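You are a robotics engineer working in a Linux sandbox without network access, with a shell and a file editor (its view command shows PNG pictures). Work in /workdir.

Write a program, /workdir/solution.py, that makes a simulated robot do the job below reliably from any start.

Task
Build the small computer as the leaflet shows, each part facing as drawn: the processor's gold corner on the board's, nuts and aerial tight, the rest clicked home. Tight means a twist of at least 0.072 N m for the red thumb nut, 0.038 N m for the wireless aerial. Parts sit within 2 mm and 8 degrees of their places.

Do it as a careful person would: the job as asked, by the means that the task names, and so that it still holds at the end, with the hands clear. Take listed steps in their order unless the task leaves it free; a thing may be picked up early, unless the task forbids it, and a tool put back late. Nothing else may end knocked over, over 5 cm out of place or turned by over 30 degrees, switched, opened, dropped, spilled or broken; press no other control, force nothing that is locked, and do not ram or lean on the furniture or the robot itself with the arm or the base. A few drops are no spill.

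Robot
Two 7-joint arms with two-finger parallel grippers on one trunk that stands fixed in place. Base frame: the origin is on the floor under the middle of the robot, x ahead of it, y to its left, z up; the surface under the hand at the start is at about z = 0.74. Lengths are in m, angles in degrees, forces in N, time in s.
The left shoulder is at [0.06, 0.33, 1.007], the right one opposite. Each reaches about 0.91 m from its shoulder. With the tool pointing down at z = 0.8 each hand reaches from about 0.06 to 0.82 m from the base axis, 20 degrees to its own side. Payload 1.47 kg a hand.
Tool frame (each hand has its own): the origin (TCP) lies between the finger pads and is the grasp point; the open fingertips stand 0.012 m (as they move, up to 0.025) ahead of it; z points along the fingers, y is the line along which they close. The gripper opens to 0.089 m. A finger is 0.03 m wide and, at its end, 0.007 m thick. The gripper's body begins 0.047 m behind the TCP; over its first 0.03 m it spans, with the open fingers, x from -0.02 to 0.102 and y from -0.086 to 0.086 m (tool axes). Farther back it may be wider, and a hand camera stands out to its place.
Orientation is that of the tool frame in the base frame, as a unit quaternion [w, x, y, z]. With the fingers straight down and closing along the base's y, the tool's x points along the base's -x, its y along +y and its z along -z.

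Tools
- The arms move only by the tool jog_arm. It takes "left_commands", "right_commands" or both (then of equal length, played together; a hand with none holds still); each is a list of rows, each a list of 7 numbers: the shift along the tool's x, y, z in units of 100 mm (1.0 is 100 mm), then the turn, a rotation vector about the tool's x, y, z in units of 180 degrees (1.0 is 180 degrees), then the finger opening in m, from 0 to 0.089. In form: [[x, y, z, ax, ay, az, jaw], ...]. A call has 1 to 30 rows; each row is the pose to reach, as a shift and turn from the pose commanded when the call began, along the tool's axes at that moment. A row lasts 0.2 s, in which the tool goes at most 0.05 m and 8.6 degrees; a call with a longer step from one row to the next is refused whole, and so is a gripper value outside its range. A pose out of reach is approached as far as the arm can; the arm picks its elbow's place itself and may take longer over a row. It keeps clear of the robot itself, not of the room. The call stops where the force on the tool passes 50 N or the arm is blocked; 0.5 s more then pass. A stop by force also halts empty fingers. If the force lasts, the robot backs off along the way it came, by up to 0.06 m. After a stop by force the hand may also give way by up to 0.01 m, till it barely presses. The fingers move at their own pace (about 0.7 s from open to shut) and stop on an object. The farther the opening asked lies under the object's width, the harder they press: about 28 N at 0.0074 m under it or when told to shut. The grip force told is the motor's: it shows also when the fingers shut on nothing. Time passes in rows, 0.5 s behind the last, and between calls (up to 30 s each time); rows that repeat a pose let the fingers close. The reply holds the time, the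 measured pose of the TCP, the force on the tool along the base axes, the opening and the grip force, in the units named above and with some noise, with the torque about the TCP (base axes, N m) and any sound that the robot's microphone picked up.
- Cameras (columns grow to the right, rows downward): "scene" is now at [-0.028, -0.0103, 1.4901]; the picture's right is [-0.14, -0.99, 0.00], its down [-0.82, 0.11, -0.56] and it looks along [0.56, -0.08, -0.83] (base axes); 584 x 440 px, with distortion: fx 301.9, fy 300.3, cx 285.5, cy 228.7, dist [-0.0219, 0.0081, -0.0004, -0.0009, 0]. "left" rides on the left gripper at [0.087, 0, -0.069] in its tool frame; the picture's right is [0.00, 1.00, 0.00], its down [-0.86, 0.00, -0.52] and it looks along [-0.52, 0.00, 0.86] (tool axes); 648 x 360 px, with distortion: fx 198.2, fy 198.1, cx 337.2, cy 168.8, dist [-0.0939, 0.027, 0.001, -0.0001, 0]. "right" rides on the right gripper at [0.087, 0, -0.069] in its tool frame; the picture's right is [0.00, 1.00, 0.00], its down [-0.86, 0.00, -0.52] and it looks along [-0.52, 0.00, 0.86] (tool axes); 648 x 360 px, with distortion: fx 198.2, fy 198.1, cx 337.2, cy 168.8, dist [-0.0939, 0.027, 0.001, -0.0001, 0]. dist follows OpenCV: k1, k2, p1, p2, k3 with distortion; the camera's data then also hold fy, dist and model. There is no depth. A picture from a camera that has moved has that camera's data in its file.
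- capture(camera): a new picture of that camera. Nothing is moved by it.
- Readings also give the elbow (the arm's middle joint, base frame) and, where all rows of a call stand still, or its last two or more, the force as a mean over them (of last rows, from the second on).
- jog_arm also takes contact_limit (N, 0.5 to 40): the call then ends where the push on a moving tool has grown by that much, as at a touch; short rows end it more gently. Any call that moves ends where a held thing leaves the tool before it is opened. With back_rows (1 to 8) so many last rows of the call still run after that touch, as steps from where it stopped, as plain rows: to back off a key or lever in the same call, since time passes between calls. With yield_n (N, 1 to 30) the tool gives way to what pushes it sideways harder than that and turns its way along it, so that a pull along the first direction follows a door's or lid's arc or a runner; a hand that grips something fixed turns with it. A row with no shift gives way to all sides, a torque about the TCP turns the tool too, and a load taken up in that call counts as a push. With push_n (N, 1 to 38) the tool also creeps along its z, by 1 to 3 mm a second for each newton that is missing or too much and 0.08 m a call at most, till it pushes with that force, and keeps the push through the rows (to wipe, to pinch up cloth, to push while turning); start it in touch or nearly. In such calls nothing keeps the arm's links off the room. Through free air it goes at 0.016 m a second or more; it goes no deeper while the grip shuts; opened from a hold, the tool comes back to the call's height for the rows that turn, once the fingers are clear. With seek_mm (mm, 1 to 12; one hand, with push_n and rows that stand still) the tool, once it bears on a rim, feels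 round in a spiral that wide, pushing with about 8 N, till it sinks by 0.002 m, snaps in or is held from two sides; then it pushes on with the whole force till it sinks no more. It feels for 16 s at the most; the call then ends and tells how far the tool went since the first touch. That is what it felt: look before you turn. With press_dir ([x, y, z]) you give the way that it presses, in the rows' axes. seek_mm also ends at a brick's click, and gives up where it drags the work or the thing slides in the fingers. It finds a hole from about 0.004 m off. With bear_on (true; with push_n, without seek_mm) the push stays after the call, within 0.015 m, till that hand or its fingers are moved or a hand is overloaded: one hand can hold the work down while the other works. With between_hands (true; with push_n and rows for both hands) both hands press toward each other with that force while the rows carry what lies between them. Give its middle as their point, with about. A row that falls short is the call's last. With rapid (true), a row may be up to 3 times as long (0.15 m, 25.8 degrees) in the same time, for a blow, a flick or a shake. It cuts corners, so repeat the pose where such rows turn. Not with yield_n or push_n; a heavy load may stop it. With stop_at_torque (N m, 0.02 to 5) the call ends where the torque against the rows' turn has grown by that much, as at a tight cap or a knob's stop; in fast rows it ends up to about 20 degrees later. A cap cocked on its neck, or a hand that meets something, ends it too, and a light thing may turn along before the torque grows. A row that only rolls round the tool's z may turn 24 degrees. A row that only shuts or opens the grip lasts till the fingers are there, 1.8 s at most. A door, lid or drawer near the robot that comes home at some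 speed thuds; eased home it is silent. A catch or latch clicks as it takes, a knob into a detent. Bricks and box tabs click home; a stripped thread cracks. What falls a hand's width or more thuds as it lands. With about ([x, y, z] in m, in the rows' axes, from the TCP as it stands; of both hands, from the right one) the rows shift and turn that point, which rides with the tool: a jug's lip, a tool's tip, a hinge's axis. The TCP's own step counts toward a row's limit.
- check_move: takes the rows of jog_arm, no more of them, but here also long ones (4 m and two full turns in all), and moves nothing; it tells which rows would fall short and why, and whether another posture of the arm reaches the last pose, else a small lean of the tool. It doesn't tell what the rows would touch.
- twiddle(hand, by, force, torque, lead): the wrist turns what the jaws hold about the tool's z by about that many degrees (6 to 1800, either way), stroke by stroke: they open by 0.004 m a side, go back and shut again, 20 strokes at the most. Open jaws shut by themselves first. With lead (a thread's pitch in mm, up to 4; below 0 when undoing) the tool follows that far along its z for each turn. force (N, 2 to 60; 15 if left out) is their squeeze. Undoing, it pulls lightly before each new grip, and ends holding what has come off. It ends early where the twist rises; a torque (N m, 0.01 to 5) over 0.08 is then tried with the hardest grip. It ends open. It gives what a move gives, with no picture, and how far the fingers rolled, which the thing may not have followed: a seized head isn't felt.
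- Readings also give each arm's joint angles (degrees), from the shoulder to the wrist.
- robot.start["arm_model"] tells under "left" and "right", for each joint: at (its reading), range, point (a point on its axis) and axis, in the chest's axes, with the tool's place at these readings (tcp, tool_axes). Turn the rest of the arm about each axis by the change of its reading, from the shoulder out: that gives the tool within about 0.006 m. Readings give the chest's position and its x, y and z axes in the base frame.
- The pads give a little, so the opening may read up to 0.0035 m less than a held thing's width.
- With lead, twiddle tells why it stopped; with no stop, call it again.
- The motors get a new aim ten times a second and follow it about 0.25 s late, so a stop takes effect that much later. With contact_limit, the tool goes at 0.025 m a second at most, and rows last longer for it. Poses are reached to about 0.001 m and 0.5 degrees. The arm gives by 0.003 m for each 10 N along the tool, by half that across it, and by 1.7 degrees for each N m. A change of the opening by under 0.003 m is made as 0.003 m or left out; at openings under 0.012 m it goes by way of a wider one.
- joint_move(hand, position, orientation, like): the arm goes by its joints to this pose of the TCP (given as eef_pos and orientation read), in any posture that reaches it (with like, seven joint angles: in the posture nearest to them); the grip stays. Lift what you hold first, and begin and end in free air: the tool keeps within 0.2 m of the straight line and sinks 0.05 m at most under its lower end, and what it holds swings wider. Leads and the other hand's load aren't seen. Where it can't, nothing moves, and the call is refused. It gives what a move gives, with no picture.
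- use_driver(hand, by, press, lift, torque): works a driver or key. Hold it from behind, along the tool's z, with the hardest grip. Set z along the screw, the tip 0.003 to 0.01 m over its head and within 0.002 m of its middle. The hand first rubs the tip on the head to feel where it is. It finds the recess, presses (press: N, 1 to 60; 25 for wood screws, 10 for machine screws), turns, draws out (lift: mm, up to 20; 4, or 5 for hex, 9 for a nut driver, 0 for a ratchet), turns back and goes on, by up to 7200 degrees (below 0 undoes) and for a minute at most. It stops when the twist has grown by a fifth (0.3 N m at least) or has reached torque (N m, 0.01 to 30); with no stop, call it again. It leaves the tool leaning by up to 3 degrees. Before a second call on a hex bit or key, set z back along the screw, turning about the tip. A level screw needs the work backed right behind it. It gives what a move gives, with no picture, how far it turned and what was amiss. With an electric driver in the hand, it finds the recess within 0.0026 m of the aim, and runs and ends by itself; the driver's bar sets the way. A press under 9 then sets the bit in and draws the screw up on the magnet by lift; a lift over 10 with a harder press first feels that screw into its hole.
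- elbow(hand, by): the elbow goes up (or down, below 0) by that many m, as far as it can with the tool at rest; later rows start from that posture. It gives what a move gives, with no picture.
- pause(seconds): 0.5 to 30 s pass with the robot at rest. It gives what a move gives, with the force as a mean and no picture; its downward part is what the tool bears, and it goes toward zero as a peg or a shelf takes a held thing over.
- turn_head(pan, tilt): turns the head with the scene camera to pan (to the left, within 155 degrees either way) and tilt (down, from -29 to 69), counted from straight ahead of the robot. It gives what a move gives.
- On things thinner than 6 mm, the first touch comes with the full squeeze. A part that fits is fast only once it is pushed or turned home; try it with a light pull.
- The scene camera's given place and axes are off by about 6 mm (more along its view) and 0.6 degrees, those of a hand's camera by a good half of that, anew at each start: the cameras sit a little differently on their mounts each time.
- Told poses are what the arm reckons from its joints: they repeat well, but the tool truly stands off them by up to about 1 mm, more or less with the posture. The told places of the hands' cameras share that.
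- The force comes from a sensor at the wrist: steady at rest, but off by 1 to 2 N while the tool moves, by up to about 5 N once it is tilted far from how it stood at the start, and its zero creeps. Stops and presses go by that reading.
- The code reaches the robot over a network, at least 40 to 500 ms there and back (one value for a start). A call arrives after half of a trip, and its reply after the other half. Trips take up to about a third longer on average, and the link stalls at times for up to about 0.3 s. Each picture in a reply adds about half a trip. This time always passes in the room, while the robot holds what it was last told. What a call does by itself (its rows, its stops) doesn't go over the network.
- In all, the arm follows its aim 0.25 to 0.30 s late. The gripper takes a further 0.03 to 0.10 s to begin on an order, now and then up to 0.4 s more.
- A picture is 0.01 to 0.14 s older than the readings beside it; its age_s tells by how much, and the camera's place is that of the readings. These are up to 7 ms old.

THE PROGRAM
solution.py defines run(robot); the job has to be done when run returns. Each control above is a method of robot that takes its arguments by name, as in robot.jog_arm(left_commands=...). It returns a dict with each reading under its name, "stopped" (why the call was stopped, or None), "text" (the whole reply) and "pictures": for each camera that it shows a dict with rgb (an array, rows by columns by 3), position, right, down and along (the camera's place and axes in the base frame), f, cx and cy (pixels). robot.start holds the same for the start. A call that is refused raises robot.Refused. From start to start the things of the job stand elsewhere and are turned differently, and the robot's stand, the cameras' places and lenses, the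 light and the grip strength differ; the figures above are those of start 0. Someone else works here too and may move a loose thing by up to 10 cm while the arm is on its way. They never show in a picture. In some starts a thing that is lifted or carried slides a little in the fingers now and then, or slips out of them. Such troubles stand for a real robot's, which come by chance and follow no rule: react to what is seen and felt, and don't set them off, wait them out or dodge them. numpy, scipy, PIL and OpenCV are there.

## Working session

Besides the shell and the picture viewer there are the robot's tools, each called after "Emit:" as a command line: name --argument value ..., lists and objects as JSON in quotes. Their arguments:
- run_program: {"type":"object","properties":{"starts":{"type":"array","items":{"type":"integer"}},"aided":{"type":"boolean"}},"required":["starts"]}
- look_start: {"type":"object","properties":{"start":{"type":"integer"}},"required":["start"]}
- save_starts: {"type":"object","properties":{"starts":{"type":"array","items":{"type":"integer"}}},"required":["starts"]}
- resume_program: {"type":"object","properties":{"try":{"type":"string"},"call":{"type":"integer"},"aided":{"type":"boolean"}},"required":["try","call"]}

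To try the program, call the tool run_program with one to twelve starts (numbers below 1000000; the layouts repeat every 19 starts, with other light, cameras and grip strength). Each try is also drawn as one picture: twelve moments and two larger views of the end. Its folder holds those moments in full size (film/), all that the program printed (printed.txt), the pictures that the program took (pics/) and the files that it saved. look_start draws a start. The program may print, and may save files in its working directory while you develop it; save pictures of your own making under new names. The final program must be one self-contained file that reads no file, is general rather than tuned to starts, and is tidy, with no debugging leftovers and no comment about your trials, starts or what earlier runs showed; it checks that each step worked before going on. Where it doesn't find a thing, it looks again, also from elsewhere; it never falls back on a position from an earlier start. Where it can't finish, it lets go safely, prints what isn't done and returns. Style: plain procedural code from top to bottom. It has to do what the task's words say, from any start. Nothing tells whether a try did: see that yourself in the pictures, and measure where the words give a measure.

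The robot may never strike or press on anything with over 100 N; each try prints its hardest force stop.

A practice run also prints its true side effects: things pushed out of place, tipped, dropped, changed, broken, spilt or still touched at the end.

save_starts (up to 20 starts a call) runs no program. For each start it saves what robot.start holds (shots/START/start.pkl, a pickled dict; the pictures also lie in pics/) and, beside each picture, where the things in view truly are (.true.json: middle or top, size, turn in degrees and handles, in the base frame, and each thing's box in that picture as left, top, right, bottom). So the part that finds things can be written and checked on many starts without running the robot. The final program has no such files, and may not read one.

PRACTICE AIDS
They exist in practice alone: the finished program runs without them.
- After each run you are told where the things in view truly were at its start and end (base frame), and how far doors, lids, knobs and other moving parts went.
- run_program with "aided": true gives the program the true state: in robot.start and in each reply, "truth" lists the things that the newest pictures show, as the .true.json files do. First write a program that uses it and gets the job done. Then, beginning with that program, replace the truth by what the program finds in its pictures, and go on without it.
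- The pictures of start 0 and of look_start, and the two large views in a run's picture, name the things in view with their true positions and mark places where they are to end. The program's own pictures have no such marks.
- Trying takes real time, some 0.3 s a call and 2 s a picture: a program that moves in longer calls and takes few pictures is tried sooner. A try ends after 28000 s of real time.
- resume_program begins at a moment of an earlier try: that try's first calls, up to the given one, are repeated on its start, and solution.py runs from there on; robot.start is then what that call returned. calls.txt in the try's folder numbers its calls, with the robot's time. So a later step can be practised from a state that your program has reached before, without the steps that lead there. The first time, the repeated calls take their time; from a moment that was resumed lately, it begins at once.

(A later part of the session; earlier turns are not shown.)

```bash
cd /workdir && cat src/a_geometry.py src/b_models.py src/c_fit.py
```

```text
"""Builds the small computer of the leaflet with a two-armed robot.

Lengths are in mm and angles in degrees. A pose is a 4 x 4 matrix in the base frame.
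"""
import contextlib
import functools
import itertools

import cv2
import numpy as np
from scipy.spatial.transform import Rotation

# ---------------------------------------------------------------- poses


def shift(x=0.0, y=0.0, z=0.0):
    pose = np.eye(4)
    pose[:3, 3] = x, y, z
    return pose


def turn(x=0.0, y=0.0, z=0.0):
    pose = np.eye(4)
    pose[:3, :3] = cv2.Rodrigues(np.radians([x, y, z]))[0]
    return pose


def from_six(six):
    return shift(*six[:3]) @ turn(*six[3:6])


def to_six(pose):
    return np.r_[pose[:3, 3], Rotation.from_matrix(pose[:3, :3]).as_rotvec(degrees=True)]


def inverse(pose):
    return np.linalg.inv(pose)


def apply(pose, points):
    return np.asarray(points, float) @ pose[:3, :3].T + pose[:3, 3]


def length(vectors):
    return np.linalg.norm(vectors, axis=-1)


def unit(vectors):
    return vectors / (length(vectors)[..., None] + 1e-12)


def square_to(vector, axis):
    """The direction of the part of a vector that is square to a unit axis."""
    return unit(vector - axis * np.dot(vector, axis))


def tilt(pose):
    return np.degrees(np.arctan2(length(pose[:2, 2]), pose[2, 2]))


def heading(pose):
    return np.degrees(np.arctan2(pose[1, 0], pose[0, 0]))


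def wrap(angle, period=360.0):
    return (angle + period / 2) % period - period / 2


def first(items):
    return items[0]


def at_height(pose, z):
    return shift(z=z - pose[2, 3]) @ pose


# ---------------------------------------------------------------- shapes: lists of convex solids


def prism(outline, low, high, material):
    """A convex solid over a counter-clockwise outline."""
    outline = np.array(outline, float)
    count = len(outline)
    foot, top = np.c_[outline, [low] * count], np.c_[outline, [high] * count]
    up = np.tile([0.0, 0.0, 1.0], (count, 1))
    sides = unit(np.cross(np.roll(foot, -1, 0) - foot, up))
    edges = np.vstack([np.stack([foot, np.roll(foot, -1, 0), sides, -up], 1),
                       np.stack([top, np.roll(top, -1, 0), sides, up], 1),
                       np.stack([foot, top, sides, np.roll(sides, 1, 0)], 1)])
    corners = np.vstack([foot, top])
    return {"edges": edges, "corners": corners, "material": material, "outlined": True,
            "middle": corners.mean(0), "radius": length(corners - corners.mean(0)).max(),
            "normals": np.vstack([sides, up[0], -up[0]]), "limits": np.r_[(sides * foot).sum(1), high, -low]}


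def box(x0, x1, y0, y1, z0, z1, material="black"):
    return prism([(x0, y0), (x1, y0), (x1, y1), (x0, y1)], z0, z1, material)


def block(x, y, half_x, half_y, z0, z1, material="black"):
    return box(x - half_x, x + half_x, y - half_y, y + half_y, z0, z1, material)


def rod(x, y, radius, z0, z1, material="black"):
    angles = np.radians(np.arange(0, 360, 18))
    return prism(np.c_[x + radius * np.cos(angles), y + radius * np.sin(angles)], z0, z1, material)


def plate(half_x, half_y, radius, z0, z1, material="black"):
    """A rectangle with rounded corners."""
    angles = np.radians([90 * quarter + part for quarter in range(4) for part in (0.1, 30, 60, 89.9)])
    ring = np.c_[np.cos(angles), np.sin(angles)]
    return prism(np.sign(ring) * [half_x - radius, half_y - radius] + radius * ring, z0, z1, material)


def faint(solid):
    """A solid whose outline doesn't show clearly in pictures."""
    return dict(solid, outlined=False)


def top_only(solid):
    """A solid whose outline shows clearly only along its top."""
    return dict(solid, edges=np.split(solid["edges"], 3)[1])


def square(half):
    return [(-half, -half), (half, -half), (half, half), (-half, half)]


def corners_of(shape, pose=np.eye(4)):
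    return apply(pose, np.vstack([solid["corners"] for solid in shape]))


def middle_of(shape, pose=np.eye(4)):
    corners = corners_of(shape)
    return apply(pose, (corners.min(0) + corners.max(0)) / 2)


def bottom_of(shape, pose):
    return corners_of(shape, pose)[:, 2].min()


def placed(shape, pose):
    """The shape's solids carried to a pose."""
    solids = []
    for solid in shape:
        normals, edges = solid["normals"] @ pose[:3, :3].T, solid["edges"] @ pose[:3, :3].T
        edges[:, :2] += pose[:3, 3]
        solids.append(dict(solid, edges=edges, normals=normals, limits=solid["limits"] + normals @ pose[:3, 3],
                           corners=apply(pose, solid["corners"]), middle=apply(pose, solid["middle"])))
    return solids


def separations(shape, other, pose):
    """For each pair of solids, how far the other's lies outside the best face of the shape's."""
    heights = np.vstack([solid["normals"] for solid in shape]) @ corners_of(other, pose).T
    heights -= np.concatenate([solid["limits"] for solid in shape])[:, None]
    heights = np.minimum.reduceat(heights, np.cumsum([0] + [len(solid["corners"]) for solid in other[:-1]]), 1)
    return np.maximum.reduceat(heights, np.cumsum([0] + [len(solid["limits"]) for solid in shape[:-1]]), 0)


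def clearance(shape, pose, others):
    """The smallest gap between a shape and other shapes at their poses; below zero where they overlap."""
    return min([np.maximum(separations(shape, other, inverse(pose) @ at),
                           separations(other, shape, inverse(at) @ pose).T).min() for other, at in others], default=99)


def tip_depth(opening):
    """How far the fingertips stand ahead of the TCP; they swing on 55 mm links."""
    return np.sqrt(55.0 ** 2 - (opening / 2 - 9.0) ** 2) - 30.3


@functools.lru_cache(maxsize=64)
def gripper_shape(opening):
    tip, half = tip_depth(opening), opening / 2
    solids = [box(-22, 22, -45, 45, -80, -45), box(-38, 38, -52, 52, -220, -80)]
    for side in (-1, 1):
        solids += [block(0, side * (half + 3.7), 15, 3.7, tip - 40, tip),
                   block(0, side * (half + 7), 8.5, 7, tip - 40, tip - 10.5),
                   block(0, side * (half + 10), 17, 10, tip - 60, tip - 36),
                   block(0, side * (half + 16), 12, 12, tip - 70, tip - 42),
                   block(0, side * (half + 26), 10, 16, -100, tip - 56)]
    return solids


# ---------------------------------------------------------------- the kit

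TABLE = 740.0
STUDS = [(x - 20, y) for x, y in square(77)]
PORTS = [(-37.7, -23, 27), (-18.8, -1.4, 29), (2.8, 21.1, 15), (26.2, 39.8, 27)]

# All parts have the frame's axes when they are fitted: x toward the drive's dock, y away from the red stripe.
SHAPES = {
    "frame": [top_only(plate(124.7, 99.6, 8, -5, 0, "white")), box(-85, 45, -96.5, -91.5, 0, 0.2, "red"),
              block(102, -40, 7.9, 39.4, 0, 23), rod(104, 70, 5.5, 0, 12, "gold"), rod(104, 70, 3, 12, 17.5, "gold"),
              *[rod(x, y, 2, 0, 20.5, "metal") for x, y in STUDS]],
    "leaflet": placed([box(-207, 207, 0, 310, -3, 0, "white")], turn(x=61)),
    "holder": [plate(114.8, 84.8, 6, -3, 0), faint(block(98, -20, 7.8, 39.4, 0, 23)),
               faint(block(-65, -64, 37, 3.6, 0, 8)), faint(block(-65, -18, 37, 3.6, 0, 8)),
               faint(block(-85, 48, 8, 28, 0, 8)), faint(block(33, 6, 3.6, 32, 0, 8))],
    "stand": [block(0, 0, 60, 60, -26.6, -23.6), *[block(x, 0, 5, 60, -23.6, -1.6) for x in (-55, 55)]],
    "pedestal": [block(0, 0, 25, 25, -14, -11.5), block(0, 0, 13, 13, -11.5, 0)],
    "spacer": [rod(0, 0, 6.55, 0, 14)],
    "board": [block(0, 0, 85, 85, -1.6, 0, "blue"), *[rod(x, y, 5.1, 0, 0.1, "gold") for x, y in square(77)],
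              block(0, 14, 16.6, 16.6, 3.8, 4, "gold"), *[faint(block(x, y + 14, 5.5, 5.5, 0, 3.7)) for x, y in square(17)],
              prism([(-34.2, -20.1), (-18.8, -20.1), (-34.2, -4.6)], 0, 0.1, "gold"),
              block(0, -40, 36.7, 3.6, 0, 7), block(0, -64, 36.7, 3.6, 0, 7),
              block(-64, 0, 3.6, 30.9, 0, 10, "white"), block(64, 0, 7.2, 27.5, 0, 12.2, "white"),
              *[rod(x, 14, 3.8, 0, 11.5, "white") for x in (-35, 35)],
              *[faint(rod(x, 14, 1.9, 11.5, 20, "white")) for x in (-35, 35)],
              *[block(12.08 * k, 50.8, 3.6, 3.6, 0, 5, "metal") for k in range(-2, 3)],
              *[faint(box(x0, x1, 63, 85, 0, top - 0.2, "metal")) for x0, x1, top in PORTS],
              *[box(x0, x1, 63, 85, top - 0.2, top, "white") for x0, x1, top in PORTS]],
    "nut": [rod(0, 0, 8.05, 3, 13, "red"), rod(0, 0, 5, 0, 3, "red"),
            rod(0, 0, 2.1, 13, 13.1, "hole"), rod(0, 0, 2.1, -0.1, 0, "hole")],
    "processor": [block(0, 0, 18.8, 18.8, 0, 1.4, "green"), faint(block(0, 0, 15.3, 15.3, 1.4, 4.1, "white")),
                  block(0, 0, 15.3, 15.3, 4.1, 4.2, "white"),
                  prism([(-15.3, -15.3), (-3.5, -15.3), (-15.3, -3.5)], 4.2, 4.3, "gold")],
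    "heat sink": [block(0, 0, 26.6, 27, 0, 29.3, "any"), block(0, 0, 26.6, 27, 29.3, 29.5, "metal"),
                  *[block(x, 0, 7.5, 7, 3.5, 5, "white") for x in (-34.5, 34.5)],
                  *[block(x, 0, 2.3, 2.3, 5, 5.1, "hole") for x in (-35, 35)],
                  *[block(x, y, 3.7, 3.7, 29.5, 29.7) for x, y in square(20)],
                  *[faint(rod(x, y, 1.7, 29.7, 34.5)) for x, y in square(20)]],
    "fan": [plate(25, 25, 4.9, 0, 14.6), faint(rod(0, 0, 17, 14.6, 14.65, "blue")), rod(0, 0, 6, 14.65, 14.7, "white"),
            faint(rod(0, 0, 17, -0.05, 0, "blue")), faint(block(0, 0, 17, 2, -0.1, 0)), faint(block(0, 0, 2, 17, -0.1, 0))],
    "memory": [block(0, 0, 34, 0.7, 3.5, 30, "green"), block(0, 0, 34, 0.7, 0, 3.5, "gold"),
               *[faint(block(x, 0, 5.5, 1.9, 11, 25)) for x in (-23.4, -7.8, 7.8, 23.4)],
               box(-29, 5.1, -2.1, -1.9, 12.6, 23.8, "white")],
    "graphics card": [box(-0.8, 0.8, -50, 55.6, 8, 62.2, "red"), faint(box(-0.8, 0.8, -28, 28, 3.8, 8, "red")),
                      box(-0.8, 0.8, -28, -18, 0, 3.8, "gold"), box(-0.8, 0.8, -14, 28, 0, 3.8, "gold"),
                      box(0.8, 12, -35.9, 29.8, 16.9, 56.8), box(-4.7, 13.8, 55.6, 56.6, 12.1, 70.4, "metal"),
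                      box(0.8, 7.4, 44.3, 55.6, 26.3, 41.8, "metal")],
    "power module": [block(0, 0, 4.2, 24.9, 0, 13, "white"), box(-3.6, -1.9, -23, 23, 13, 40, "gold"),
                     faint(box(-1.9, 5.5, -19, 19, 14, 37))],
    "aerial": [rod(0, 0, 6.1, 0, 22), faint(rod(0, 0, 5.6, 22, 36)), rod(0, 0, 4.5, 36, 65), rod(0, 0, 3.9, 65, 100)],
    "drive": [block(0, 0, 3.3, 34.9, 0, 100), box(3.3, 3.5, -28.5, 28.5, 50.3, 59.5, "green"),
              faint(box(3.3, 3.5, -20, 20, 64, 86, "metal"))],
}

LYING_FACE_UP = turn(y=-90)
LYING_FACE_DOWN = turn(y=90)

# How each thing rests on the table, and the step and range of the turns in which to look for it.
RESTS = {"frame": ([shift(z=12)], 6, 360), "board": ([shift(z=26.6)], 6, 360), "holder": ([shift(z=3)], 6, 360),
         "leaflet": ([shift(z=3) @ turn(z=-135)], 3, 90), "spacer": ([shift()], 360, 360), "nut": ([shift()], 360, 360),
         "processor": ([shift(z=14)], 15, 360), "heat sink": ([shift()], 10, 180), "fan": ([shift()], 10, 90),
         "graphics card": ([shift(35, 0, 4) @ LYING_FACE_UP, shift(-35, 0, 13) @ LYING_FACE_DOWN], 10, 360)}

IN_HOLDER = {"memory 1": shift(-65, -64, 3), "memory 2": shift(-65, -18, 3), "power module": shift(-85, 48, 1),
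             "aerial": shift(-30, 60, 3), "drive": shift(98, -20, 1)}

# Where a thing looks otherwise from afar than its shape tells: the leaflet's foot and the filled holder.
LOOKS = {"leaflet": [box(-207, 207, 0, 24, 0, 3, "white"), box(-225, 225, 24, 50, 20, 30, "white")],
         "holder": SHAPES["holder"] + [block(-65, -64, 34, 5, 0, 23, "green"), block(-65, -18, 34, 5, 0, 23, "green"),
                                       block(-87, 48, 4, 23, 0, 25, "gold")]}

# The grips with which parts are fitted: where the fingertips are in the part, the yaws, the width and how shaky it is.
ANY_YAW = range(0, 180, 15)
GRIPS = {"spacer": [((0, 0, 2.5), ANY_YAW, 13, 0)],
         "nut": [((0, 0, 3), ANY_YAW, 16, 0)],
         "board": [((0, -52, 0.8), [0], 31.2, 0), ((0, -52, 0.8), [90], 73.4, 0)],
         "processor": [((0, 0, -1.5), [0, 90], 37.6, 0), ((0, 0, 1.5), [0, 90], 30.6, 4)],
         "heat sink": [((0, 0, 10), [0], 54, 0), ((0, 0, 15), [90], 54, 0)],
         "fan": [((0, 0, 2.5), [0, 90], 50, 0), ((0, 0, 7), [0, 90], 50, 3)],
         "memory": [((0, 0, 15.5), [0], 3.8, 0)],
         "graphics card": [((5.6, 0, 38), [90], 12.8, 0)],
         "power module": [((0.7, 0, 17), [90], 8.6, 0)],
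         "aerial": [((0, 0, 48), ANY_YAW, 9, 0)],
         "drive": [((0, 0, 66), [90], 7, 0)]}
ROUND = ("spacer", "nut", "aerial")
STURDY = ("spacer", "nut", "board", "processor", "heat sink", "fan")

# Where else a part can be pinched: a point, the axis along which the fingers close and the width.
PINCHES = {"spacer": [((0, 0, 7), 1, 13), ((0, 0, 7), 2, 14)],
           "nut": [((0, 0, 8), 1, 16), ((0, 0, 6.5), 2, 13)],
           "board": [],
           "processor": [((0, 0, 0.7), axis, 37.6) for axis in (0, 1)] + [((0, 0, 2.1), 2, 4.2)],
           "heat sink": [((0, 0, 15), 1, 54), ((0, 0, 22), 0, 53.2), ((0, 0, 14.7), 2, 29.5)],
           "fan": [((0, 0, 7.3), axis, 50) for axis in (0, 1)]
           + [((x, y, 7.3), 2, 14.6) for x, y in [(17, 0), (0, 17), (-17, 0), (0, -17)]],
           "memory": [((0, 0, 15), 0, 68)]
           + [((x, 0, z), axis, width) for x in (-23.4, 0, 23.4) for z, axis, width in [(15, 2, 30), (18, 1, 3.8)]],
           "graphics card": [((6.4, -3, 36.9), 1, 65.7), ((6.4, -3, 36.9), 2, 40), ((6.4, -29, 36.9), 2, 40),
                             ((6.4, 23, 36.9), 2, 40), ((0, -44, 35.1), 2, 54.2), ((0, -24, 31.1), 2, 62.2),
                             ((0, 22, 31.1), 2, 62.2), ((5.6, -27, 36.9), 0, 12.8), ((5.6, -3, 25), 0, 12.8)],
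           "power module": [((0, 0, 6.5), 1, 49.8), ((-2.7, 0, 30), 1, 46), ((-2.7, 0, 20), 2, 40), ((0, 0, 6.5), 0, 8.4)],
           "aerial": [((0, 0, 16), 1, 12.2), ((0, 0, 53), 1, 9), ((0, 0, 82), 1, 7.8)],
           "drive": [((0, 0, z), 1, 69.8) for z in (20, 45, 80)] + [((0, y, 25), 0, 7) for y in (-20, 20)]}

# Where a fingertip presses each part home, and the twist in N m to which the screwed ones are tightened.
TOPS = {"heat sink": (0, 0, 29.5), "fan": (0, 0, 14.6), "memory": (0, 0, 30),
        "graphics card": (0, 0, 62.2), "power module": (-2.7, 0, 40), "drive": (0, 0, 100)}
TWISTS = {"nut": 0.12, "aerial": 0.09}

# The leaflet's steps: each part, its seat in the frame, and how far over the seat it begins to enter.
BOARD_SEAT = shift(-20, 0, 15.6)
STEPS = [*[("spacer", shift(x, y), 20.7) for x, y in STUDS],
         ("board", BOARD_SEAT, 6.7),
         *[("nut", shift(x, y, 15.6), 5.1) for x, y in STUDS],
         ("processor", BOARD_SEAT @ shift(0, 14, 3.8), 4.5),
         ("heat sink", BOARD_SEAT @ shift(0, 14, 8.8), 7.7),
         ("fan", BOARD_SEAT @ shift(0, 14, 38.8), 5),
         ("memory", BOARD_SEAT @ shift(0, -40, 2.4), 5),
         ("memory", BOARD_SEAT @ shift(0, -64, 2.4), 5),
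         ("graphics card", BOARD_SEAT @ shift(-64, 0, 2.4), 8),
         ("power module", BOARD_SEAT @ shift(64, 0, 2.4), 10.6),
         ("aerial", shift(104, 70, 13.4), 5),
         ("drive", shift(102, -40, 3), 20)]

# ---------------------------------------------------------------- fitting shapes to pictures

# Each material's brightness, redness and blueness, and the spread of each.
COLOURS = {"table": (4.8, -0.21, 0.12, 0.33, 0.055, 0.045), "black": (3.75, -0.05, 0.01, 0.3, 0.07, 0.08),
           "white": (5.15, -0.03, -0.04, 0.3, 0.05, 0.06), "metal": (4.5, -0.05, -0.02, 0.28, 0.055, 0.06),
           "red": (4.35, 0.7, -0.02, 0.5, 0.3, 0.08), "gold": (4.7, 0.2, -0.45, 0.4, 0.1, 0.15),
           "blue": (4.4, -0.19, 0.45, 0.45, 0.09, 0.15), "green": (3.95, -0.24, -0.16, 0.35, 0.09, 0.06)}
MATERIALS = [*COLOURS, "hole", "any", "edge"]

# For some materials, a mix of red, green and blue that is higher on them than beside them.
CONTRASTS = np.array([{"black": (-1, -1, -1), "red": (1, -0.8, -0.5), "gold": (1, 0, -1), "white": (1, 0, -0.3),
                       "blue": (0, -1, 0.6)}.get(material, (0, 0, 0)) for material in MATERIALS])


def project(lens, points):
    """Pixels of points given in the camera's frame."""
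    fx, fy, cx, cy, k1, k2, p1, p2 = lens
    depth = np.maximum(points[..., 2], 1.0)
    x, y = np.clip(points[..., 0] / depth, -5, 5), np.clip(points[..., 1] / depth, -5, 5)
    r2 = x * x + y * y
    scale = 1 + r2 * (k1 + r2 * k2)
    return np.stack([fx * (x * scale + 2 * p1 * x * y + p2 * (r2 + 2 * x * x)) + cx,
                     fy * (y * scale + p1 * (r2 + 2 * y * y) + 2 * p2 * x * y) + cy], -1)


def pixels_of(view, points):
    return project(view["lens"], apply(inverse(view["pose"]), points))


def sample(image, pixels):
    """The image at an array of pixels with two leading axes; zero outside the picture."""
    return cv2.remap(image, np.clip(pixels, -9, 9999).astype(np.float32), None, cv2.INTER_LINEAR)


def hidden(points, eye, solids, grow):
    """Which points have one of the solids, grown by a margin, between them and the eye."""
    result = np.zeros(len(points), bool)
    rays = unit(points - eye)
    for solid in solids:
        middle = solid["middle"] - eye
        near = np.flatnonzero(middle @ middle - (rays @ middle) ** 2 < (solid["radius"] + 2 * abs(grow)) ** 2)
        start = solid["normals"] @ eye - solid["limits"] - grow
        slope = (points[near] - eye) @ solid["normals"].T + 1e-9
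        enter = np.where(slope < 0, -start / slope, 0).max(1, initial=0)
        leave = np.where(slope > 0, -start / slope, 1).min(1, initial=1)
        result[near[enter < leave]] = True
    return result


def in_sight(view, points, others=()):
    """Which points of the base frame the view shows, past its own gripper and other things."""
    pixels = pixels_of(view, points)
    seen = ((pixels > 4) & (pixels < np.array(view["image"].shape[1::-1]) - 5)).all(1)
    for shape, pose in [(gripper_shape(view["opening"]), view["tool"]), *others]:
        back = inverse(pose)
        seen[seen] = ~hidden(apply(back, points[seen]), apply(back, view["pose"][:3, 3]), shape, 1.2)
    return seen


def first_hits(solids, eye, rays):
    """Where each ray from the eye first meets one of the solids, as a multiple of the ray, and the material there."""
    depth, material = np.full(len(rays), 9999.0), np.full(len(rays), MATERIALS.index("any"))
    units = np.float32(unit(rays))
    for solid in solids:
        middle = solid["middle"] - eye
        near = np.flatnonzero(middle @ middle - (units @ np.float32(middle)) ** 2 < solid["radius"] ** 2 + 9)
        start, slope = solid["normals"] @ eye - solid["limits"], solid["normals"] @ rays[near].T + 1e-9
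        reach = -start[:, None] / slope
        enter, leave = np.where(slope < 0, reach, 0).max(0), np.where(slope > 0, reach, 9999).min(0)
        hit = enter < np.minimum(leave, depth[near])
        depth[near[hit]], material[near[hit]] = enter[hit], MATERIALS.index(solid["material"])
    return depth, material


def outline(view, shape, pose, others=()):
    """Points on the visible outlines of a shape's solids, with their outward directions in the picture."""
    drawn = [solid for solid in shape if solid["outlined"]]
    edges = np.vstack([solid["edges"] for solid in drawn])
    materials = np.concatenate([[MATERIALS.index(solid["material"])] * len(solid["edges"]) for solid in drawn])
    to_camera = inverse(view["pose"]) @ pose
    eye = inverse(to_camera)[:3, 3]
    facing = ((eye - edges[:, :1]) * edges[:, 2:]).sum(2) > 0
    span = view["lens"][0] * length(unit(edges[:, 0] - eye) - unit(edges[:, 1] - eye))
    counts = np.where(facing[:, 0] != facing[:, 1], np.ceil(span / 2 - 0.15), 0).astype(int)
    edge = np.repeat(np.arange(len(edges)), counts)
    along = (np.arange(len(edge)) - (np.cumsum(counts) - counts)[edge] + 0.5) / counts[edge]
    run = edges[edge, 1] - edges[edge, 0]
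    points = edges[edge, 0] + along[:, None] * run
    outward = unit(np.cross(run, points - eye))
    beside = points + 0.3 * outward * np.sign((outward * edges[edge, 2:].sum(1)).sum(1))[:, None]
    depth, behind = first_hits(shape, eye, beside - eye)
    keep = ((behind != materials[edge]) | (depth > 9)) & in_sight(view, apply(pose, points), others)
    keep[keep] = ~hidden(points[keep], eye, shape, -0.1)
    pixels, ahead, outside = (project(view["lens"], apply(to_camera, at[keep])) for at in (points, points + 1e-3 * run, beside))
    normal = unit(ahead - pixels)[:, ::-1] * [1, -1]
    normal *= np.where((normal * (outside - pixels)).sum(1) < 0, -1, 1)[:, None]
    return {"points": points[keep], "pixels": pixels, "normal": normal, "contrast": CONTRASTS[materials[edge[keep]]],
            "weight": span[edge[keep]] / counts[edge[keep]] / 2}


def edge_strength(view, line, pixels, spread):
    """Change of colour across the outline at trial pixels (one row a point), where its sense fits the material."""
    tangent = line["normal"][:, None, ::-1] * [1, -1]
    slopes = [sum(sample(image, pixels + step * tangent) for step in spread) for image in view["slopes"]]
    inward = -(slopes[0] * line["normal"][:, None, :1] + slopes[1] * line["normal"][:, None, 1:]) / len(spread)
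    return length(inward), (inward * line["contrast"][:, None]).sum(2) >= 0


def match_edges(view, shape, pose, reach, others=()):
    """The outline, with the offset in pixels from each point to the picture's edge nearby."""
    line = outline(view, shape, pose, others)
    if not len(line["points"]):
        return dict(line, offset=np.zeros(0), trust=np.zeros(0))
    steps = np.arange(-2 * reach - 0.5, 2 * reach + 0.6, 0.5)
    trials = line["pixels"][:, None] + steps[:, None] * line["normal"][:, None]
    strength, sensible = edge_strength(view, line, trials, (-1.5, 0, 1.5))
    before, here, after = strength[:, :-2], strength[:, 1:-1], strength[:, 2:]
    peak = (here > before) & (here >= after) & sensible[:, 1:-1]
    merit = peak * here * np.exp(-0.5 * (steps[1:-1] / reach) ** 2)
    best = np.arange(len(merit)), merit.argmax(1)
    bend = np.maximum(2 * here[best] - before[best] - after[best], 1e-6)
    line["offset"] = steps[1:-1][best[1]] + np.clip(0.25 * (after[best] - before[best]) / bend, -0.25, 0.25)
    line["trust"] = peak[best] * np.clip((here[best] - view["grain"]) / 6, 0, 1)
    return line


def misses(line, lens, to_camera):
    moved = project(lens, apply(to_camera, line["points"])) - line["pixels"]
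    return (moved * line["normal"]).sum(1) - line["offset"]


def least_misses(errors, weight, values, leeway, scale):
    """Robust Gauss-Newton steps; each value is drawn toward zero by its leeway."""
    present = errors(values)
    slope = np.stack([(errors(values + 0.01 * step) - present) / 0.01 for step in np.eye(len(values))], 1)
    pull, change = 1 / np.square(leeway), np.zeros(len(values))
    for _ in range(6):
        firm = weight / (1 + ((present + slope @ change) / scale) ** 2)
        change = -np.linalg.solve((slope.T * firm) @ slope + np.diag(pull), (slope.T * firm) @ present + pull * values)
    return values + change


def support(lines):
    """The share of the outlines that lies on edges of the pictures."""
    found = sum((line["weight"] * line["trust"] * (abs(line["offset"]) < 0.8)).sum() for line in lines)
    return found / (sum(line["weight"].sum() for line in lines) + 2)


def refine(shape, pose, views, leeway, others=(), reach=2.5):
    """The pose near the given one whose outlines fit the views best, and its support.

    The leeway tells how far it may stray along and about each of its own axes.
    """
    six = np.zeros(6)
    for width in (reach, reach, 0.5 * reach + 0.5, 1.0, 1.0):
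        lines = [match_edges(view, shape, pose @ from_six(six), width, others) for view in views]
        starts = [inverse(view["pose"]) @ pose for view in views]

        def errors(values):
            return np.concatenate([misses(line, view["lens"], start @ from_six(values))
                                   for line, view, start in zip(lines, views, starts)])
        weight = np.concatenate([line["weight"] * line["trust"] for line in lines])
        six = least_misses(errors, weight, six, leeway, 0.4 * width)
    return pose @ from_six(six), support(lines)


def search(shape, poses, views, offsets, others=()):
    """Among the poses, each moved by each of the offsets, the one with most edges under its outlines."""
    best, best_score = poses[0], -1.0
    for pose in poses:
        score, total = np.zeros(len(offsets)), 2.0
        for view in views:
            line = outline(view, shape, pose, others)
            line = {key: value[::1 + len(value) // 250] for key, value in line.items()}
            if len(line["points"]):
                points = apply(pose, line["points"])[:, None] + offsets
                pixels = pixels_of(view, points)
                strength, sensible = edge_strength(view, line, pixels, (0,))
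                score += line["weight"] @ (sensible * strength / (strength + 10))
                total += line["weight"].sum()
        if score.max() / total > best_score:
            best, best_score = shift(*offsets[score.argmax()]) @ pose, score.max() / total
    return best


def lattice(step, *spans):
    """Offsets on a grid that reaches each span either way."""
    return np.array(list(itertools.product(*[step * np.arange(-(span // step), span // step + 1) for span in spans])))


def make_view(shot, camera):
    """A hand camera's picture in balanced colours, with its true pose and that of the tool that carries it."""
    picture = shot["picture"]
    image = np.float32(picture["rgb"] * camera["gains"])
    smooth = cv2.GaussianBlur(image, (0, 0), 0.6)
    slopes = [cv2.Scharr(smooth, -1, 1, 0, scale=1 / 32), cv2.Scharr(smooth, -1, 0, 1, scale=1 / 32)]
    return dict(shot, image=image, slopes=slopes, grain=1.5 * np.median(length(slopes[0][::4, ::4])),
                pose=shot["told"] @ camera["error"], tool=shot["told"] @ inverse(camera["mount"]),
                lens=np.r_[picture["f"], picture["fy"], picture["cx"] - 0.5, picture["cy"] - 0.5, picture["dist"][:4]])


def camera_error(shape, pose, views):
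    """How a hand camera sits off its told place, from views of one thing, and that thing's pose.

    Each view may stray a little by itself too, as the arm does.
    """
    leeway = np.r_[4, 4, 5, 0.4, 0.4, 0.4, 9, 9, 0.3, 0.2, 0.2, 3, [0.4, 0.4, 0.4, 0.1, 0.1, 0.1] * len(views)]
    values = np.zeros(len(leeway))

    def strayed(values):
        return [dict(view, pose=view["tool"] @ from_six(stray) @ inverse(view["tool"]) @ view["told"] @ from_six(values))
                for view, stray in zip(views, values[12:].reshape(-1, 6))]

    def errors(values):
        return np.concatenate([misses(line, view["lens"], inverse(view["pose"]) @ pose @ from_six(values[6:]))
                               for line, view in zip(lines, strayed(values))])
    for reach in (8, 6, 4, 2.5, 1.5, 1, 1):
        lines = [match_edges(view, shape, pose @ from_six(values[6:]), reach) for view in strayed(values)]
        weight = np.concatenate([line["weight"] * line["trust"] for line in lines])
        values = least_misses(errors, weight, values, leeway, 0.4 * reach)
    return from_six(values), pose @ from_six(values[6:]), support(lines)
```

```bash
cd /workdir && cat src/d_find.py src/e_motion.py
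```

```text
# ---------------------------------------------------------------- finding things by their colours

TABLE_COLOUR = np.array([88.0, 120.0, 137.0])


def material_shares(rgb):
    """For each material, how well each colour of an array fits it, from 0 to 1."""
    level = rgb.mean(-1)
    tint = np.stack([np.log(level + 10), *[(rgb[..., k] - rgb[..., 1]) / (level + 25) for k in (0, 2)]], -1)
    odds = np.array([(1 + (((tint - np.float32(colour[:3])) / np.float32(colour[3:])) ** 2).sum(-1) / 6) ** -4
                     for colour in COLOURS.values()])
    return dict(zip(COLOURS, odds / odds.max(0)))


def colour_balance(views):
    """The gains that give the table its usual colour."""
    points = lattice(10, 200, 500, 0) + [480, 0, TABLE]
    colours = [sample(view["image"], pixels_of(view, points)[None])[0][in_sight(view, points)] for view in views]
    return TABLE_COLOUR / np.median(np.vstack(colours), 0)


def likeness(shape, pose, views, others=()):
    """How well the colours in the views fit the shape at this pose, from 0 to 1."""
    corners = corners_of(shape)
    aims = np.random.default_rng(0).uniform(corners.min(0), corners.max(0), (900, 3))
    colours, materials = [], []
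    for view in views:
        eye = apply(inverse(pose), view["pose"][:3, 3])
        depth, material = first_hits(shape, eye, aims - eye)
        points = apply(pose, eye + (aims - eye) * np.minimum(depth, 9)[:, None])
        seen = (material < len(COLOURS)) & in_sight(view, points, others)
        colours.append(sample(view["image"], pixels_of(view, points)[None])[0][seen])
        materials.extend(material[seen])
    if len(materials) < 10:
        return 0.0
    shares = material_shares(np.vstack(colours))
    return np.average([shares[MATERIALS[material]][k] for k, material in enumerate(materials)],
                      weights=np.bincount(materials)[materials] ** -0.5)


def uncovered(view, covers):
    """An image that is 1 where the view looks past its own gripper and the covering things."""
    mask = np.ones(view["image"].shape[:2], np.float32)
    for shape, pose in [(gripper_shape(view["opening"])[2:], view["tool"]), *covers]:
        for solid in shape:
            pixels = pixels_of(view, apply(pose, solid["corners"]))
            if abs(pixels).max() < 1500:
                cv2.fillConvexPoly(mask, cv2.convexHull(np.int32(pixels.round())), 0)
    mask[int(pixels_of(view, apply(view["tool"], [22, 0, -38]))[1]):] = 0
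    return cv2.erode(mask, np.ones((3, 3)), borderValue=0)


def new_chart(views, cell, covers=(), middle=(490, 0), span=(350, 660)):
    """A chart from above of the table round a point, made from the views."""
    axes = [middle[k] + cell * np.arange(-(span[k] // cell), span[k] // cell + 1) for k in (0, 1)]
    sources = [(view, uncovered(view, covers), material_shares(view["image"])) for view in views]
    chart = {"cell": cell, "cells": np.stack(np.meshgrid(*axes, indexing="ij"), -1), "sources": sources, "layers": {}}
    bare = cv2.morphologyEx(np.uint8(chart_layer(chart, TABLE)["table"] > 0.8), cv2.MORPH_OPEN, np.ones((5, 5)))
    chart["on table"] = cv2.fillConvexPoly(bare, cv2.convexHull(cv2.findNonZero(bare)), 1) if bare.any() else bare
    return chart


def chart_layer(chart, height):
    """The material shares of the chart's cells at a height. Steep views count most."""
    if height not in chart["layers"]:
        points = np.dstack([chart["cells"], np.full(chart["cells"].shape[:2], height)])
        sums, total = dict.fromkeys(COLOURS, 0), np.float32(1e-5)
        for view, clear, shares in chart["sources"]:
            pixels, rays = pixels_of(view, points), view["pose"][:3, 3] - points
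            weight = sample(clear, pixels) * np.float32(np.maximum(rays[..., 2], 0) / length(rays)) ** 8
            sums = {name: sums[name] + weight * sample(shares[name], pixels) for name in sums}
            total = total + weight
        chart["layers"][height] = {name: sums[name] / total for name in sums}
    return chart["layers"][height]


def template_scores(chart, shape, pose):
    """How well the shape, seen from above with bare table round it, fits at each cell of the chart."""
    cell = chart["cell"]
    half = int(abs(corners_of(shape, pose)[:, :2]).max() / cell) + 4
    eye = apply(inverse(pose), [0, 0, TABLE + 3000])
    rays = apply(inverse(pose), lattice(cell, half * cell, half * cell, 0) + [0, 0, TABLE]) - eye
    depth, material = (part.reshape(2 * half + 1, -1) for part in first_hits(shape, eye, rays))
    heights = TABLE + 3 * np.round(np.sqrt((1 - np.minimum(depth, 1)) * 1000)) ** 2
    material[depth > 2] = MATERIALS.index("table")
    distance = cv2.distanceTransform(np.uint8(depth > 2), cv2.DIST_L2, 3)
    used = ((distance == 0) | ((distance > 1.2) & (distance < 3.2))) & (material < len(COLOURS))
    logs, weights = [], []
    for k in np.unique(material[used]):
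        cells = used & (material == k)
        share = sum(cv2.filter2D(chart_layer(chart, height)[MATERIALS[k]], -1, np.float32(cells & (heights == height)),
                                 borderType=cv2.BORDER_REPLICATE) for height in np.unique(heights[cells]))
        logs.append(np.log(0.05 + 0.95 * share / int(cells.sum())))
        weights.append(int(cells.sum()) ** 0.4)
    return np.exp(sum(weight * log for weight, log in zip(weights, logs)) / sum(weights)) * chart["on table"]


def spot(chart, shape, poses, count=1):
    """The best places in the chart for the shape in one of the poses, best first, as (pose, score)."""
    scores = np.array([template_scores(chart, shape, pose) for pose in poses])
    best, found = scores.max(0), []
    for _ in range(count):
        row, column = np.unravel_index(best.argmax(), best.shape)
        place = chart["cells"][row, column]
        found.append((shift(*place) @ poses[scores[:, row, column].argmax()], best[row, column]))
        best[length(chart["cells"] - place) < 14] = 0
    return found


def table_in(chart):
    """The table top as a solid, a little smaller than the chart shows it."""
    middle, sides, angle = cv2.minAreaRect(np.float32(chart["cells"][chart["on table"] > 0]))
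    corners = cv2.boxPoints((middle, (sides[0] - 10, sides[1] - 10), angle))
    return prism(cv2.convexHull(corners)[:, 0], TABLE - 20, TABLE, "table")


# ---------------------------------------------------------------- finding a part that may lie in any way

QUARTER_TURNS = np.array([turn(*vector) for vector in Rotation.create_group("O").as_rotvec(degrees=True)])
SIGHT_LINES = unit(np.array([line for line in lattice(1, 2, 2, 2) + [0.05, 0.03, 0.04] if abs(line).max() > 1.5]))


def skin_of(shape, count):
    """Points spread over a shape's surface, their normals, materials and weights. Small patches get extra points."""
    corners = corners_of(shape)
    points = np.random.default_rng(0).uniform(corners.min(0) - 0.5, corners.max(0) + 0.5, (60000, 3))
    gaps = np.array([(solid["normals"] @ points.T - solid["limits"][:, None]).max(0) for solid in shape])
    skin = np.flatnonzero(abs(gaps.min(0) - 0.25) < 0.25)[:3000]
    solids = [shape[k] for k in gaps.argmin(0)[skin]]
    normals = np.array([solid["normals"][(solid["normals"] @ point - solid["limits"]).argmax()]
                        for solid, point in zip(solids, points[skin])])
    points = points[skin] - gaps.min(0)[skin, None] * normals
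    materials = np.array([MATERIALS.index(solid["material"]) for solid in solids])
    share = np.bincount(materials)[materials]
    keep = np.argsort(np.arange(len(skin)) * np.sqrt(share))[:count]
    return points[keep], normals[keep], materials[keep], 4 * share[keep] ** 0.35 / (share[keep] ** 0.35).sum()


def samples_of(shape, count):
    """Points on a shape's surface and edges, with the weight of each as seen along each sight line."""
    points, normals, materials, weights = skin_of(shape, count)
    edges = np.vstack([solid["edges"] for solid in shape if solid["outlined"]])
    ends = np.r_[0, np.cumsum(length(edges[:, 1] - edges[:, 0]) * length(edges[:, 2] - edges[:, 3]) ** 0.5)]
    along, edge = np.modf(np.interp((np.arange(count) + 0.5) / count * ends[-1], ends, np.arange(len(ends))))
    edges = edges[edge.astype(int)]
    sharp = length(edges[:, 2] - edges[:, 3]) ** 0.5
    points = np.vstack([points, edges[:, 0] + along[:, None] * (edges[:, 1] - edges[:, 0])])
    weights = np.r_[weights, 2.8 / sharp / sharp.sum()]
    return {"points": np.float32(points), "materials": np.r_[materials, [MATERIALS.index("edge")] * count],
            "normals": np.float32([np.vstack([normals, edges[:, 2]]), np.vstack([normals, edges[:, 3]])]),
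            "weights": np.float32([weights * ~hidden(points, 150 * line, shape, -0.05) for line in SIGHT_LINES])}


def rays_of(view):
    """For each pixel, the step in the base frame that goes one unit deeper into the picture."""
    fx, fy, cx, cy = view["lens"][:4]
    pixels = np.float32(np.indices(view["image"].shape[:2])[::-1].reshape(2, -1).T)
    level = cv2.undistortPoints(pixels[:, None].copy(), np.array([[fx, 0, cx], [0, fy, cy], [0, 0, 1]]), view["lens"][4:])
    return np.c_[level[:, 0], np.ones(len(level))] @ view["pose"][:3, :3].T


def with_evidence(view, known):
    """The view with the depth of the known solids, and with how much each pixel speaks for each material before them."""
    size, patch = view["image"].shape[:2], np.ones((5, 5))
    depth, expected = (part.reshape(size) for part in first_hits(known, view["pose"][:3, 3], rays_of(view)))
    shares, blurred = (material_shares(cv2.GaussianBlur(view["image"], (0, 0), blur)) for blur in (0.5, 1.5))
    shares.update(metal=np.maximum(blurred["metal"], blurred["white"]), hole=shares["black"],
                  white=np.maximum(shares["white"], 0.8 * shares["metal"]), any=np.ones(size, np.float32))
    usual = np.max([share * cv2.dilate(np.uint8(expected == k), patch) for k, share in enumerate(shares.values())], 0)
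    shares = np.maximum(list(shares.values()), 0.5 * shares["black"])
    evidence = shares * (1.05 - usual) - (1 - shares) * (0.3 + 0.7 * usual)
    evidence[-1] *= 0.3
    slope = 100 * np.hypot(*map(length, view["slopes"])) / (cv2.blur(view["image"].mean(2), (3, 3)) + 20)
    slope = slope / (slope + 15)
    ridge = 4 * (slope - cv2.GaussianBlur(slope, (0, 0), 3))
    busy = (cv2.morphologyEx(np.uint8(expected), cv2.MORPH_GRADIENT, patch) > 0) | (expected == MATERIALS.index("any"))
    ridge *= 1 - 0.8 * busy * cv2.erode(usual, patch)
    return dict(view, evidence=np.float32(np.r_[evidence, [ridge]] * uncovered(view, ())),
                depth=cv2.dilate(np.float32(depth), np.ones((3, 3))) + 2)


def evidence_for(samples, poses, views):
    """How much the views speak for a sampled shape at each of the poses."""
    points, normals, materials, score = samples["points"], samples["normals"], samples["materials"], 0
    for view in views:
        to_camera = np.float32(inverse(view["pose"]) @ poses)
        seen = points @ to_camera[:, :3, :3].transpose(0, 2, 1) + to_camera[:, None, :3, 3]
        eyes = inverse(to_camera)[:, :3, 3]
        facing = (eyes @ normals.transpose(0, 2, 1) - (points * normals).sum(2)[:, None]) / length(eyes)[:, None]
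        weight = np.where(materials == MATERIALS.index("edge"), facing[0] * facing[1] < 0, np.maximum(facing[0], 0))
        weight *= samples["weights"][(eyes @ SIGHT_LINES.T).argmax(1)]
        pixels = project(np.float32(view["lens"]), seen)
        free = seen[..., 2] < sample(view["depth"], pixels)
        pixels[..., 1] += materials * len(view["depth"])
        score += (weight * free * sample(view["evidence"].reshape(-1, view["depth"].shape[1]), pixels)).sum(1)
    return score / len(views)


def random_poses(rng, count, spread, angle):
    poses = np.tile(np.eye(4), (count, 1, 1))
    poses[:, :3, 3] = rng.normal(0, spread, (count, 3))
    poses[:, :3, :3] = Rotation.from_rotvec(rng.normal(0, angle, (count, 3)), degrees=True).as_matrix()
    return poses


def climb(samples, poses, views, counts, rng):
    """Moves the best of the poses by ever smaller random steps to where the views speak more for them."""
    size, scores = length(samples["points"]).mean(), evidence_for(samples, poses, views)
    for count, wander in zip(counts, np.geomspace(1, 0.15, len(counts))):
        steps = np.r_[[np.eye(4)], random_poses(rng, 7, size * wander / 5, 0),
                      random_poses(rng, 8, size * wander / 12, 18 * wander)]
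        trials = poses[np.argsort(-scores)[:int(count)], None] @ steps
        scores = evidence_for(samples, trials.reshape(-1, 4, 4), views).reshape(len(trials), -1)
        poses, scores = trials[np.arange(len(trials)), scores.argmax(1)], scores.max(1)
    return poses[np.argsort(-scores)]


def sunk_share(points, others):
    """The share of the points that lie inside the table or other things."""
    sunk = points[:, 2] < TABLE - 0.5
    for shape, pose in others:
        inside = apply(inverse(pose), points)
        for solid in shape:
            sunk |= (inside @ solid["normals"].T - solid["limits"]).max(1) < 0
    return sunk.mean()


def hunt(shape, views, spots, others, rng):
    """The pose near one of the spots in which a centred shape best accounts for the views' evidence, as (merit, pose)."""
    coarse, fine, votes = samples_of(shape, 100), samples_of(shape, 400), 0
    for view in views:
        seen = apply(inverse(view["pose"]), spots[:len(spots) // 100 * 100]).reshape(-1, 100, 3)
        pixels = project(view["lens"], seen)
        likely = cv2.blur(view["evidence"][np.unique(coarse["materials"])[:-1]].max(0), (3, 3))
        votes += (sample(likely, pixels) * (seen[..., 2] < sample(view["depth"], pixels))).ravel()
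    spots = spots[np.argsort(-votes)[:len(spots) // 100]]
    poses = random_poses(rng, 8000, 0, 999)
    poses[::2] = [turn(z=yaw) for yaw in rng.uniform(0, 360, 4000)]
    poses[::4] = poses[::4] @ rng.choice(QUARTER_TURNS, 2000)
    poses[:, :3, 3] = rng.normal(spots[(rng.random(8000) ** 3 * len(spots)).astype(int)], length(coarse["points"]).mean() / 3)
    poses = climb(coarse, poses, views, np.geomspace(400, 30, 16), rng)
    poses = climb(fine, poses, views, np.geomspace(30, 4, 8), rng)
    poses = climb(fine, np.r_[poses[0] @ QUARTER_TURNS, poses[1:]], views, np.geomspace(27, 6, 14), rng)
    near = [thing for thing in others if clearance(shape[:1], poses[0], [thing]) < 60]

    def judged(pose):
        pose, edges = refine(shape, pose, views, [3, 3, 3, 10, 10, 10], near, 2)
        sunk = sunk_share(apply(pose, 0.8 * fine["points"]), near)
        log("  cand", pose[:3, 3], "t%.0f h%.0f e%.2f c%.2f l%.2f s%.2f" % (tilt(pose), heading(pose), edges, evidence_for(fine, pose[None], views)[0], likeness(shape, pose, views, near), sunk))  # DEV
        return edges + evidence_for(fine, pose[None], views)[0] + likeness(shape, pose, views, near) - 3 * sunk, pose
    best = max(map(judged, poses), key=first)
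    return max(best, *[judged(best[1] @ turn(*half)) for half in 180 * np.eye(3)], key=first)


# ---------------------------------------------------------------- moving the arms

DOWN = turn(y=180)
WIDE_OPEN = 89.0
EASY_POSTURE = [-35, -37, 0, 134, 0, 83, -35]
GIVE = np.array([0.15, 0.15, 0.3])
MOUNT = shift(87, 0, -69) @ turn(y=-31.17) @ turn(z=90)
UPPER_ARM, FOREARM, WRIST_OFFSET, WRIST_BEHIND = 298, 351, 76, 247


def new_hand(robot, name):
    side = 1 if name == "left" else -1
    hand = {"robot": robot, "name": name, "side": side, "shoulder": np.array([60, 330 * side, 1007]),
            "table end": 600, "clicks": 0, "opening": WIDE_OPEN, "holds": None,
            "camera": {"mount": MOUNT, "error": np.eye(4), "gains": np.ones(3)}}
    note_readings(hand, robot.start)
    return hand


def note_readings(hand, reply):
    name = hand["name"]
    hand["pose"] = shift(*(1000 * np.array(reply[name + "_eef_pos"])))
    hand["pose"][:3, :3] = Rotation.from_quat(np.roll(reply[name + "_orientation"], -1)).as_matrix()
    hand["width"], hand["joints"] = 1000 * reply[name + "_width"], reply[name + "_joint angles"]
    hand["elbow"] = 1000 * np.array(reply[name + "_elbow"]) - hand["shoulder"]
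    hand["force"] = np.array(reply[name + "_force"]) @ hand["pose"][:3, :3]
    hand["torque"] = np.array(reply[name + "_wrist_torque"]) @ hand["pose"][:3, :3]
    hand["aim"] = hand["pose"] @ shift(*(-GIVE * hand["force"]))
    hand["clicks"] += any(sound in str(reply.get("heard")) for sound in ("snap", "click"))
    hand["reply"] = reply  # DEV


def pointing(position, yaw, lean=(0.0, 0.0)):
    """The tool pointing down, turned about the vertical and then leant about a level axis."""
    return shift(*position) @ turn(*lean) @ turn(z=yaw) @ DOWN


def arm_at(hand, pose):
    """At a tool pose with the elbow up: the wrist's distance from the shoulder, its roll, and how far ahead the elbow is."""
    back, elbow = apply(pose, [0, 0, -WRIST_BEHIND]) - hand["shoulder"], np.array([0, 0, UPPER_ARM])
    for _ in range(2):
        offset = square_to(elbow - back, pose[:3, 2])
        wrist = back + WRIST_OFFSET * offset
        stretch = length(wrist)
        along = np.clip((stretch ** 2 + UPPER_ARM ** 2 - FOREARM ** 2) / (2 * stretch), -UPPER_ARM, UPPER_ARM)
        elbow = along * wrist / stretch + np.sqrt(UPPER_ARM ** 2 - along ** 2) * square_to([0, 0, 1], wrist / stretch)
    return stretch, np.degrees(np.arctan2(-offset @ pose[:3, 1], -offset @ pose[:3, 0])), elbow[0]


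def easiest_yaw(hand, position):
    """The yaw at which the wrist of a hand that points down is in the middle of its range."""
    x, y = position[:2] - hand["shoulder"][:2]
    return np.degrees(np.arctan2(y, x)) + 180 * hand["side"]


def wrist_angles(hand, pose):
    """The yaw, within the wrist's range, and the lean of a tool pose."""
    lean = unit(np.cross([0, 0, -1], pose[:3, 2])) * (180 - tilt(pose))
    near = easiest_yaw(hand, apply(pose, [0, 0, -WRIST_BEHIND])) + arm_at(hand, pose)[1]
    return np.r_[near + wrap(heading(turn(*-lean) @ pose @ DOWN) - near), lean[:2]]


def line_to(hand, start, goal, step):
    """Poses for one row each along a straight line, slower at both ends."""
    begin, end = (np.r_[pose[:3, 3], wrist_angles(hand, pose)] for pose in (start, goal))
    way = end - begin
    count = int(np.ceil(max(length(way[:3]) / step, length(way[3:]) / 7.5, 0.1)))
    shares = [1.0] if count < 2 else np.r_[np.arange(0.5, count), count] / count
    line = [pointing(at[:3], at[3], at[4:]) for at in begin + np.outer(shares, way)]
    return [at for before, pose in zip([start, *line], line) for at in halved_if_long(before, pose)]


def halved_if_long(start, goal):
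    way = to_six(inverse(start) @ goal)
    return [start @ from_six(way / 2), goal] if length(way[3:]) > 8 else [goal]


def rows_for(hand, path):
    """Tool poses as the argument of a call. Rows count from the pose last aimed at, and turn on past half a turn."""
    steps = np.array([to_six(inverse(hand["aim"]) @ pose) / np.repeat([100, 180], 3) for pose in path])
    for before, step in zip(steps, steps[1:]):
        if length(step[3:] - before[3:]) > 1:
            step[3:] -= 2 * unit(step[3:])
    return {hand["name"] + "_commands": [[*step, hand["opening"] / 1000] for step in steps.tolist()]}


def reaches(hand, *goals):
    """Whether the arm, going through the goals from where it is, can reach the last."""
    path = []
    for start, goal in zip((hand["aim"], *goals), goals):
        line = line_to(hand, start, goal, 45)
        path += line[::-1 - len(line) * len(goals) // 28][::-1]
    try:
        reply = hand["robot"].check_move(**rows_for(hand, path))
    except hand["robot"].Refused:
        return False
    log("check", reply["text"]) if "every row" not in reply["text"] else 0  # DEV
    return f" {len(path)} (" not in reply.get(hand["name"] + " hand would fall short", "")


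def play(hand, path, **options):
    """Runs tool poses as rows. Gives the reason why they were stopped, if any."""
    for row in range(0, len(path), 22):
        part, before = path[row:row + 22], hand["pose"]
        reply = hand["robot"].jog_arm(**rows_for(hand, part), **options)
        note_readings(hand, reply)
        log_move(hand, part[-1], options, reply)  # DEV
        miss = to_six(inverse(hand["aim"]) @ part[-1])
        faith = 0.7 if length(to_six(inverse(before) @ hand["pose"])) > 2 else 1
        hand["aim"] = hand["aim"] @ from_six(faith * miss * (abs(miss) < np.repeat([1.5, 0.8], 3)))
        if reply["stopped"] or (length(miss) > 4 and not options):
            return reply["stopped"] or "fell short"
    return ""


def move(hand, *goals, step=45.0, rest=0, **options):
    """Moves through the goals in straight lines and stays for a number of rows. Tells whether nothing stopped it."""
    path = []
    for start, goal in zip((hand["aim"], *goals), goals):
        path += line_to(hand, start, goal, step)
    stopped = play(hand, path + path[-1:] * rest, **options)
    if "left the tool" in stopped:
        set_opening(hand, hand["opening"])
        if not hand["holds"] or is_gripping(hand):
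            return move(hand, *goals, step=step, rest=rest, **options)
    return not stopped


def keep_elbow_up(hand):
    """Raises an elbow that has swung aside, for a wall with shelves stands close beside the robot."""
    x, y = unit((apply(hand["pose"], [0, 0, -WRIST_BEHIND]) - hand["shoulder"])[:2])
    if not -100 < hand["side"] * hand["elbow"] @ [-y, x, 0] < 50:
        before = hand["pose"], hand["elbow"], hand["joints"]  # DEV
        with contextlib.suppress(hand["robot"].Refused):
            note_readings(hand, hand["robot"].elbow(hand=hand["name"], by=0.3))
        log("  elbow", hand["name"][0], to_six(inverse(before[0]) @ hand["pose"]), before[1] @ [-y, x, 0] // 1, hand["elbow"] @ [-y, x, 0] // 1, before[2], hand["joints"], hand["reply"]["stopped"])  # DEV


def cruise(hand, goal, step):
    """Moves a long way through free air in short legs, minding the elbow. Tells whether nothing stopped it."""
    line = line_to(hand, hand["aim"], goal, 15)
    for leg in np.array_split(line, 1 + len(line) // 14):
        if not move(hand, leg[-1], step=step):
            return False
        keep_elbow_up(hand)
    return True


def set_opening(hand, opening):
    hand["opening"] = float(np.clip(opening, 0, WIDE_OPEN))
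    play(hand, [hand["aim"]] * 2)


def is_gripping(hand):
    return hand["width"] > hand["opening"] + 0.9


def push(hand, force):
    """Pushes along the tool for a second."""
    play(hand, [hand["aim"] @ shift(*(GIVE * hand["force"])[:2])] * 5, push_n=force)


def relax(hand):
    """Gives way till the tool hardly presses on anything."""
    for _ in range(3):
        if length(hand["force"]) > 4:
            move(hand, hand["pose"], step=5, rest=1)


def take_view(hand):
    picture = hand["robot"].capture(camera=hand["name"])["pictures"][hand["name"]]
    log_view(hand, picture)  # DEV
    told = shift(*(1000 * np.array(picture["position"])))
    told[:3, :3] = Rotation.from_matrix(np.c_[picture["right"], picture["down"], picture["along"]]).as_matrix()
    return make_view({"picture": picture, "told": told, "reading": hand["pose"], "opening": hand["width"]},
                     hand["camera"])
```

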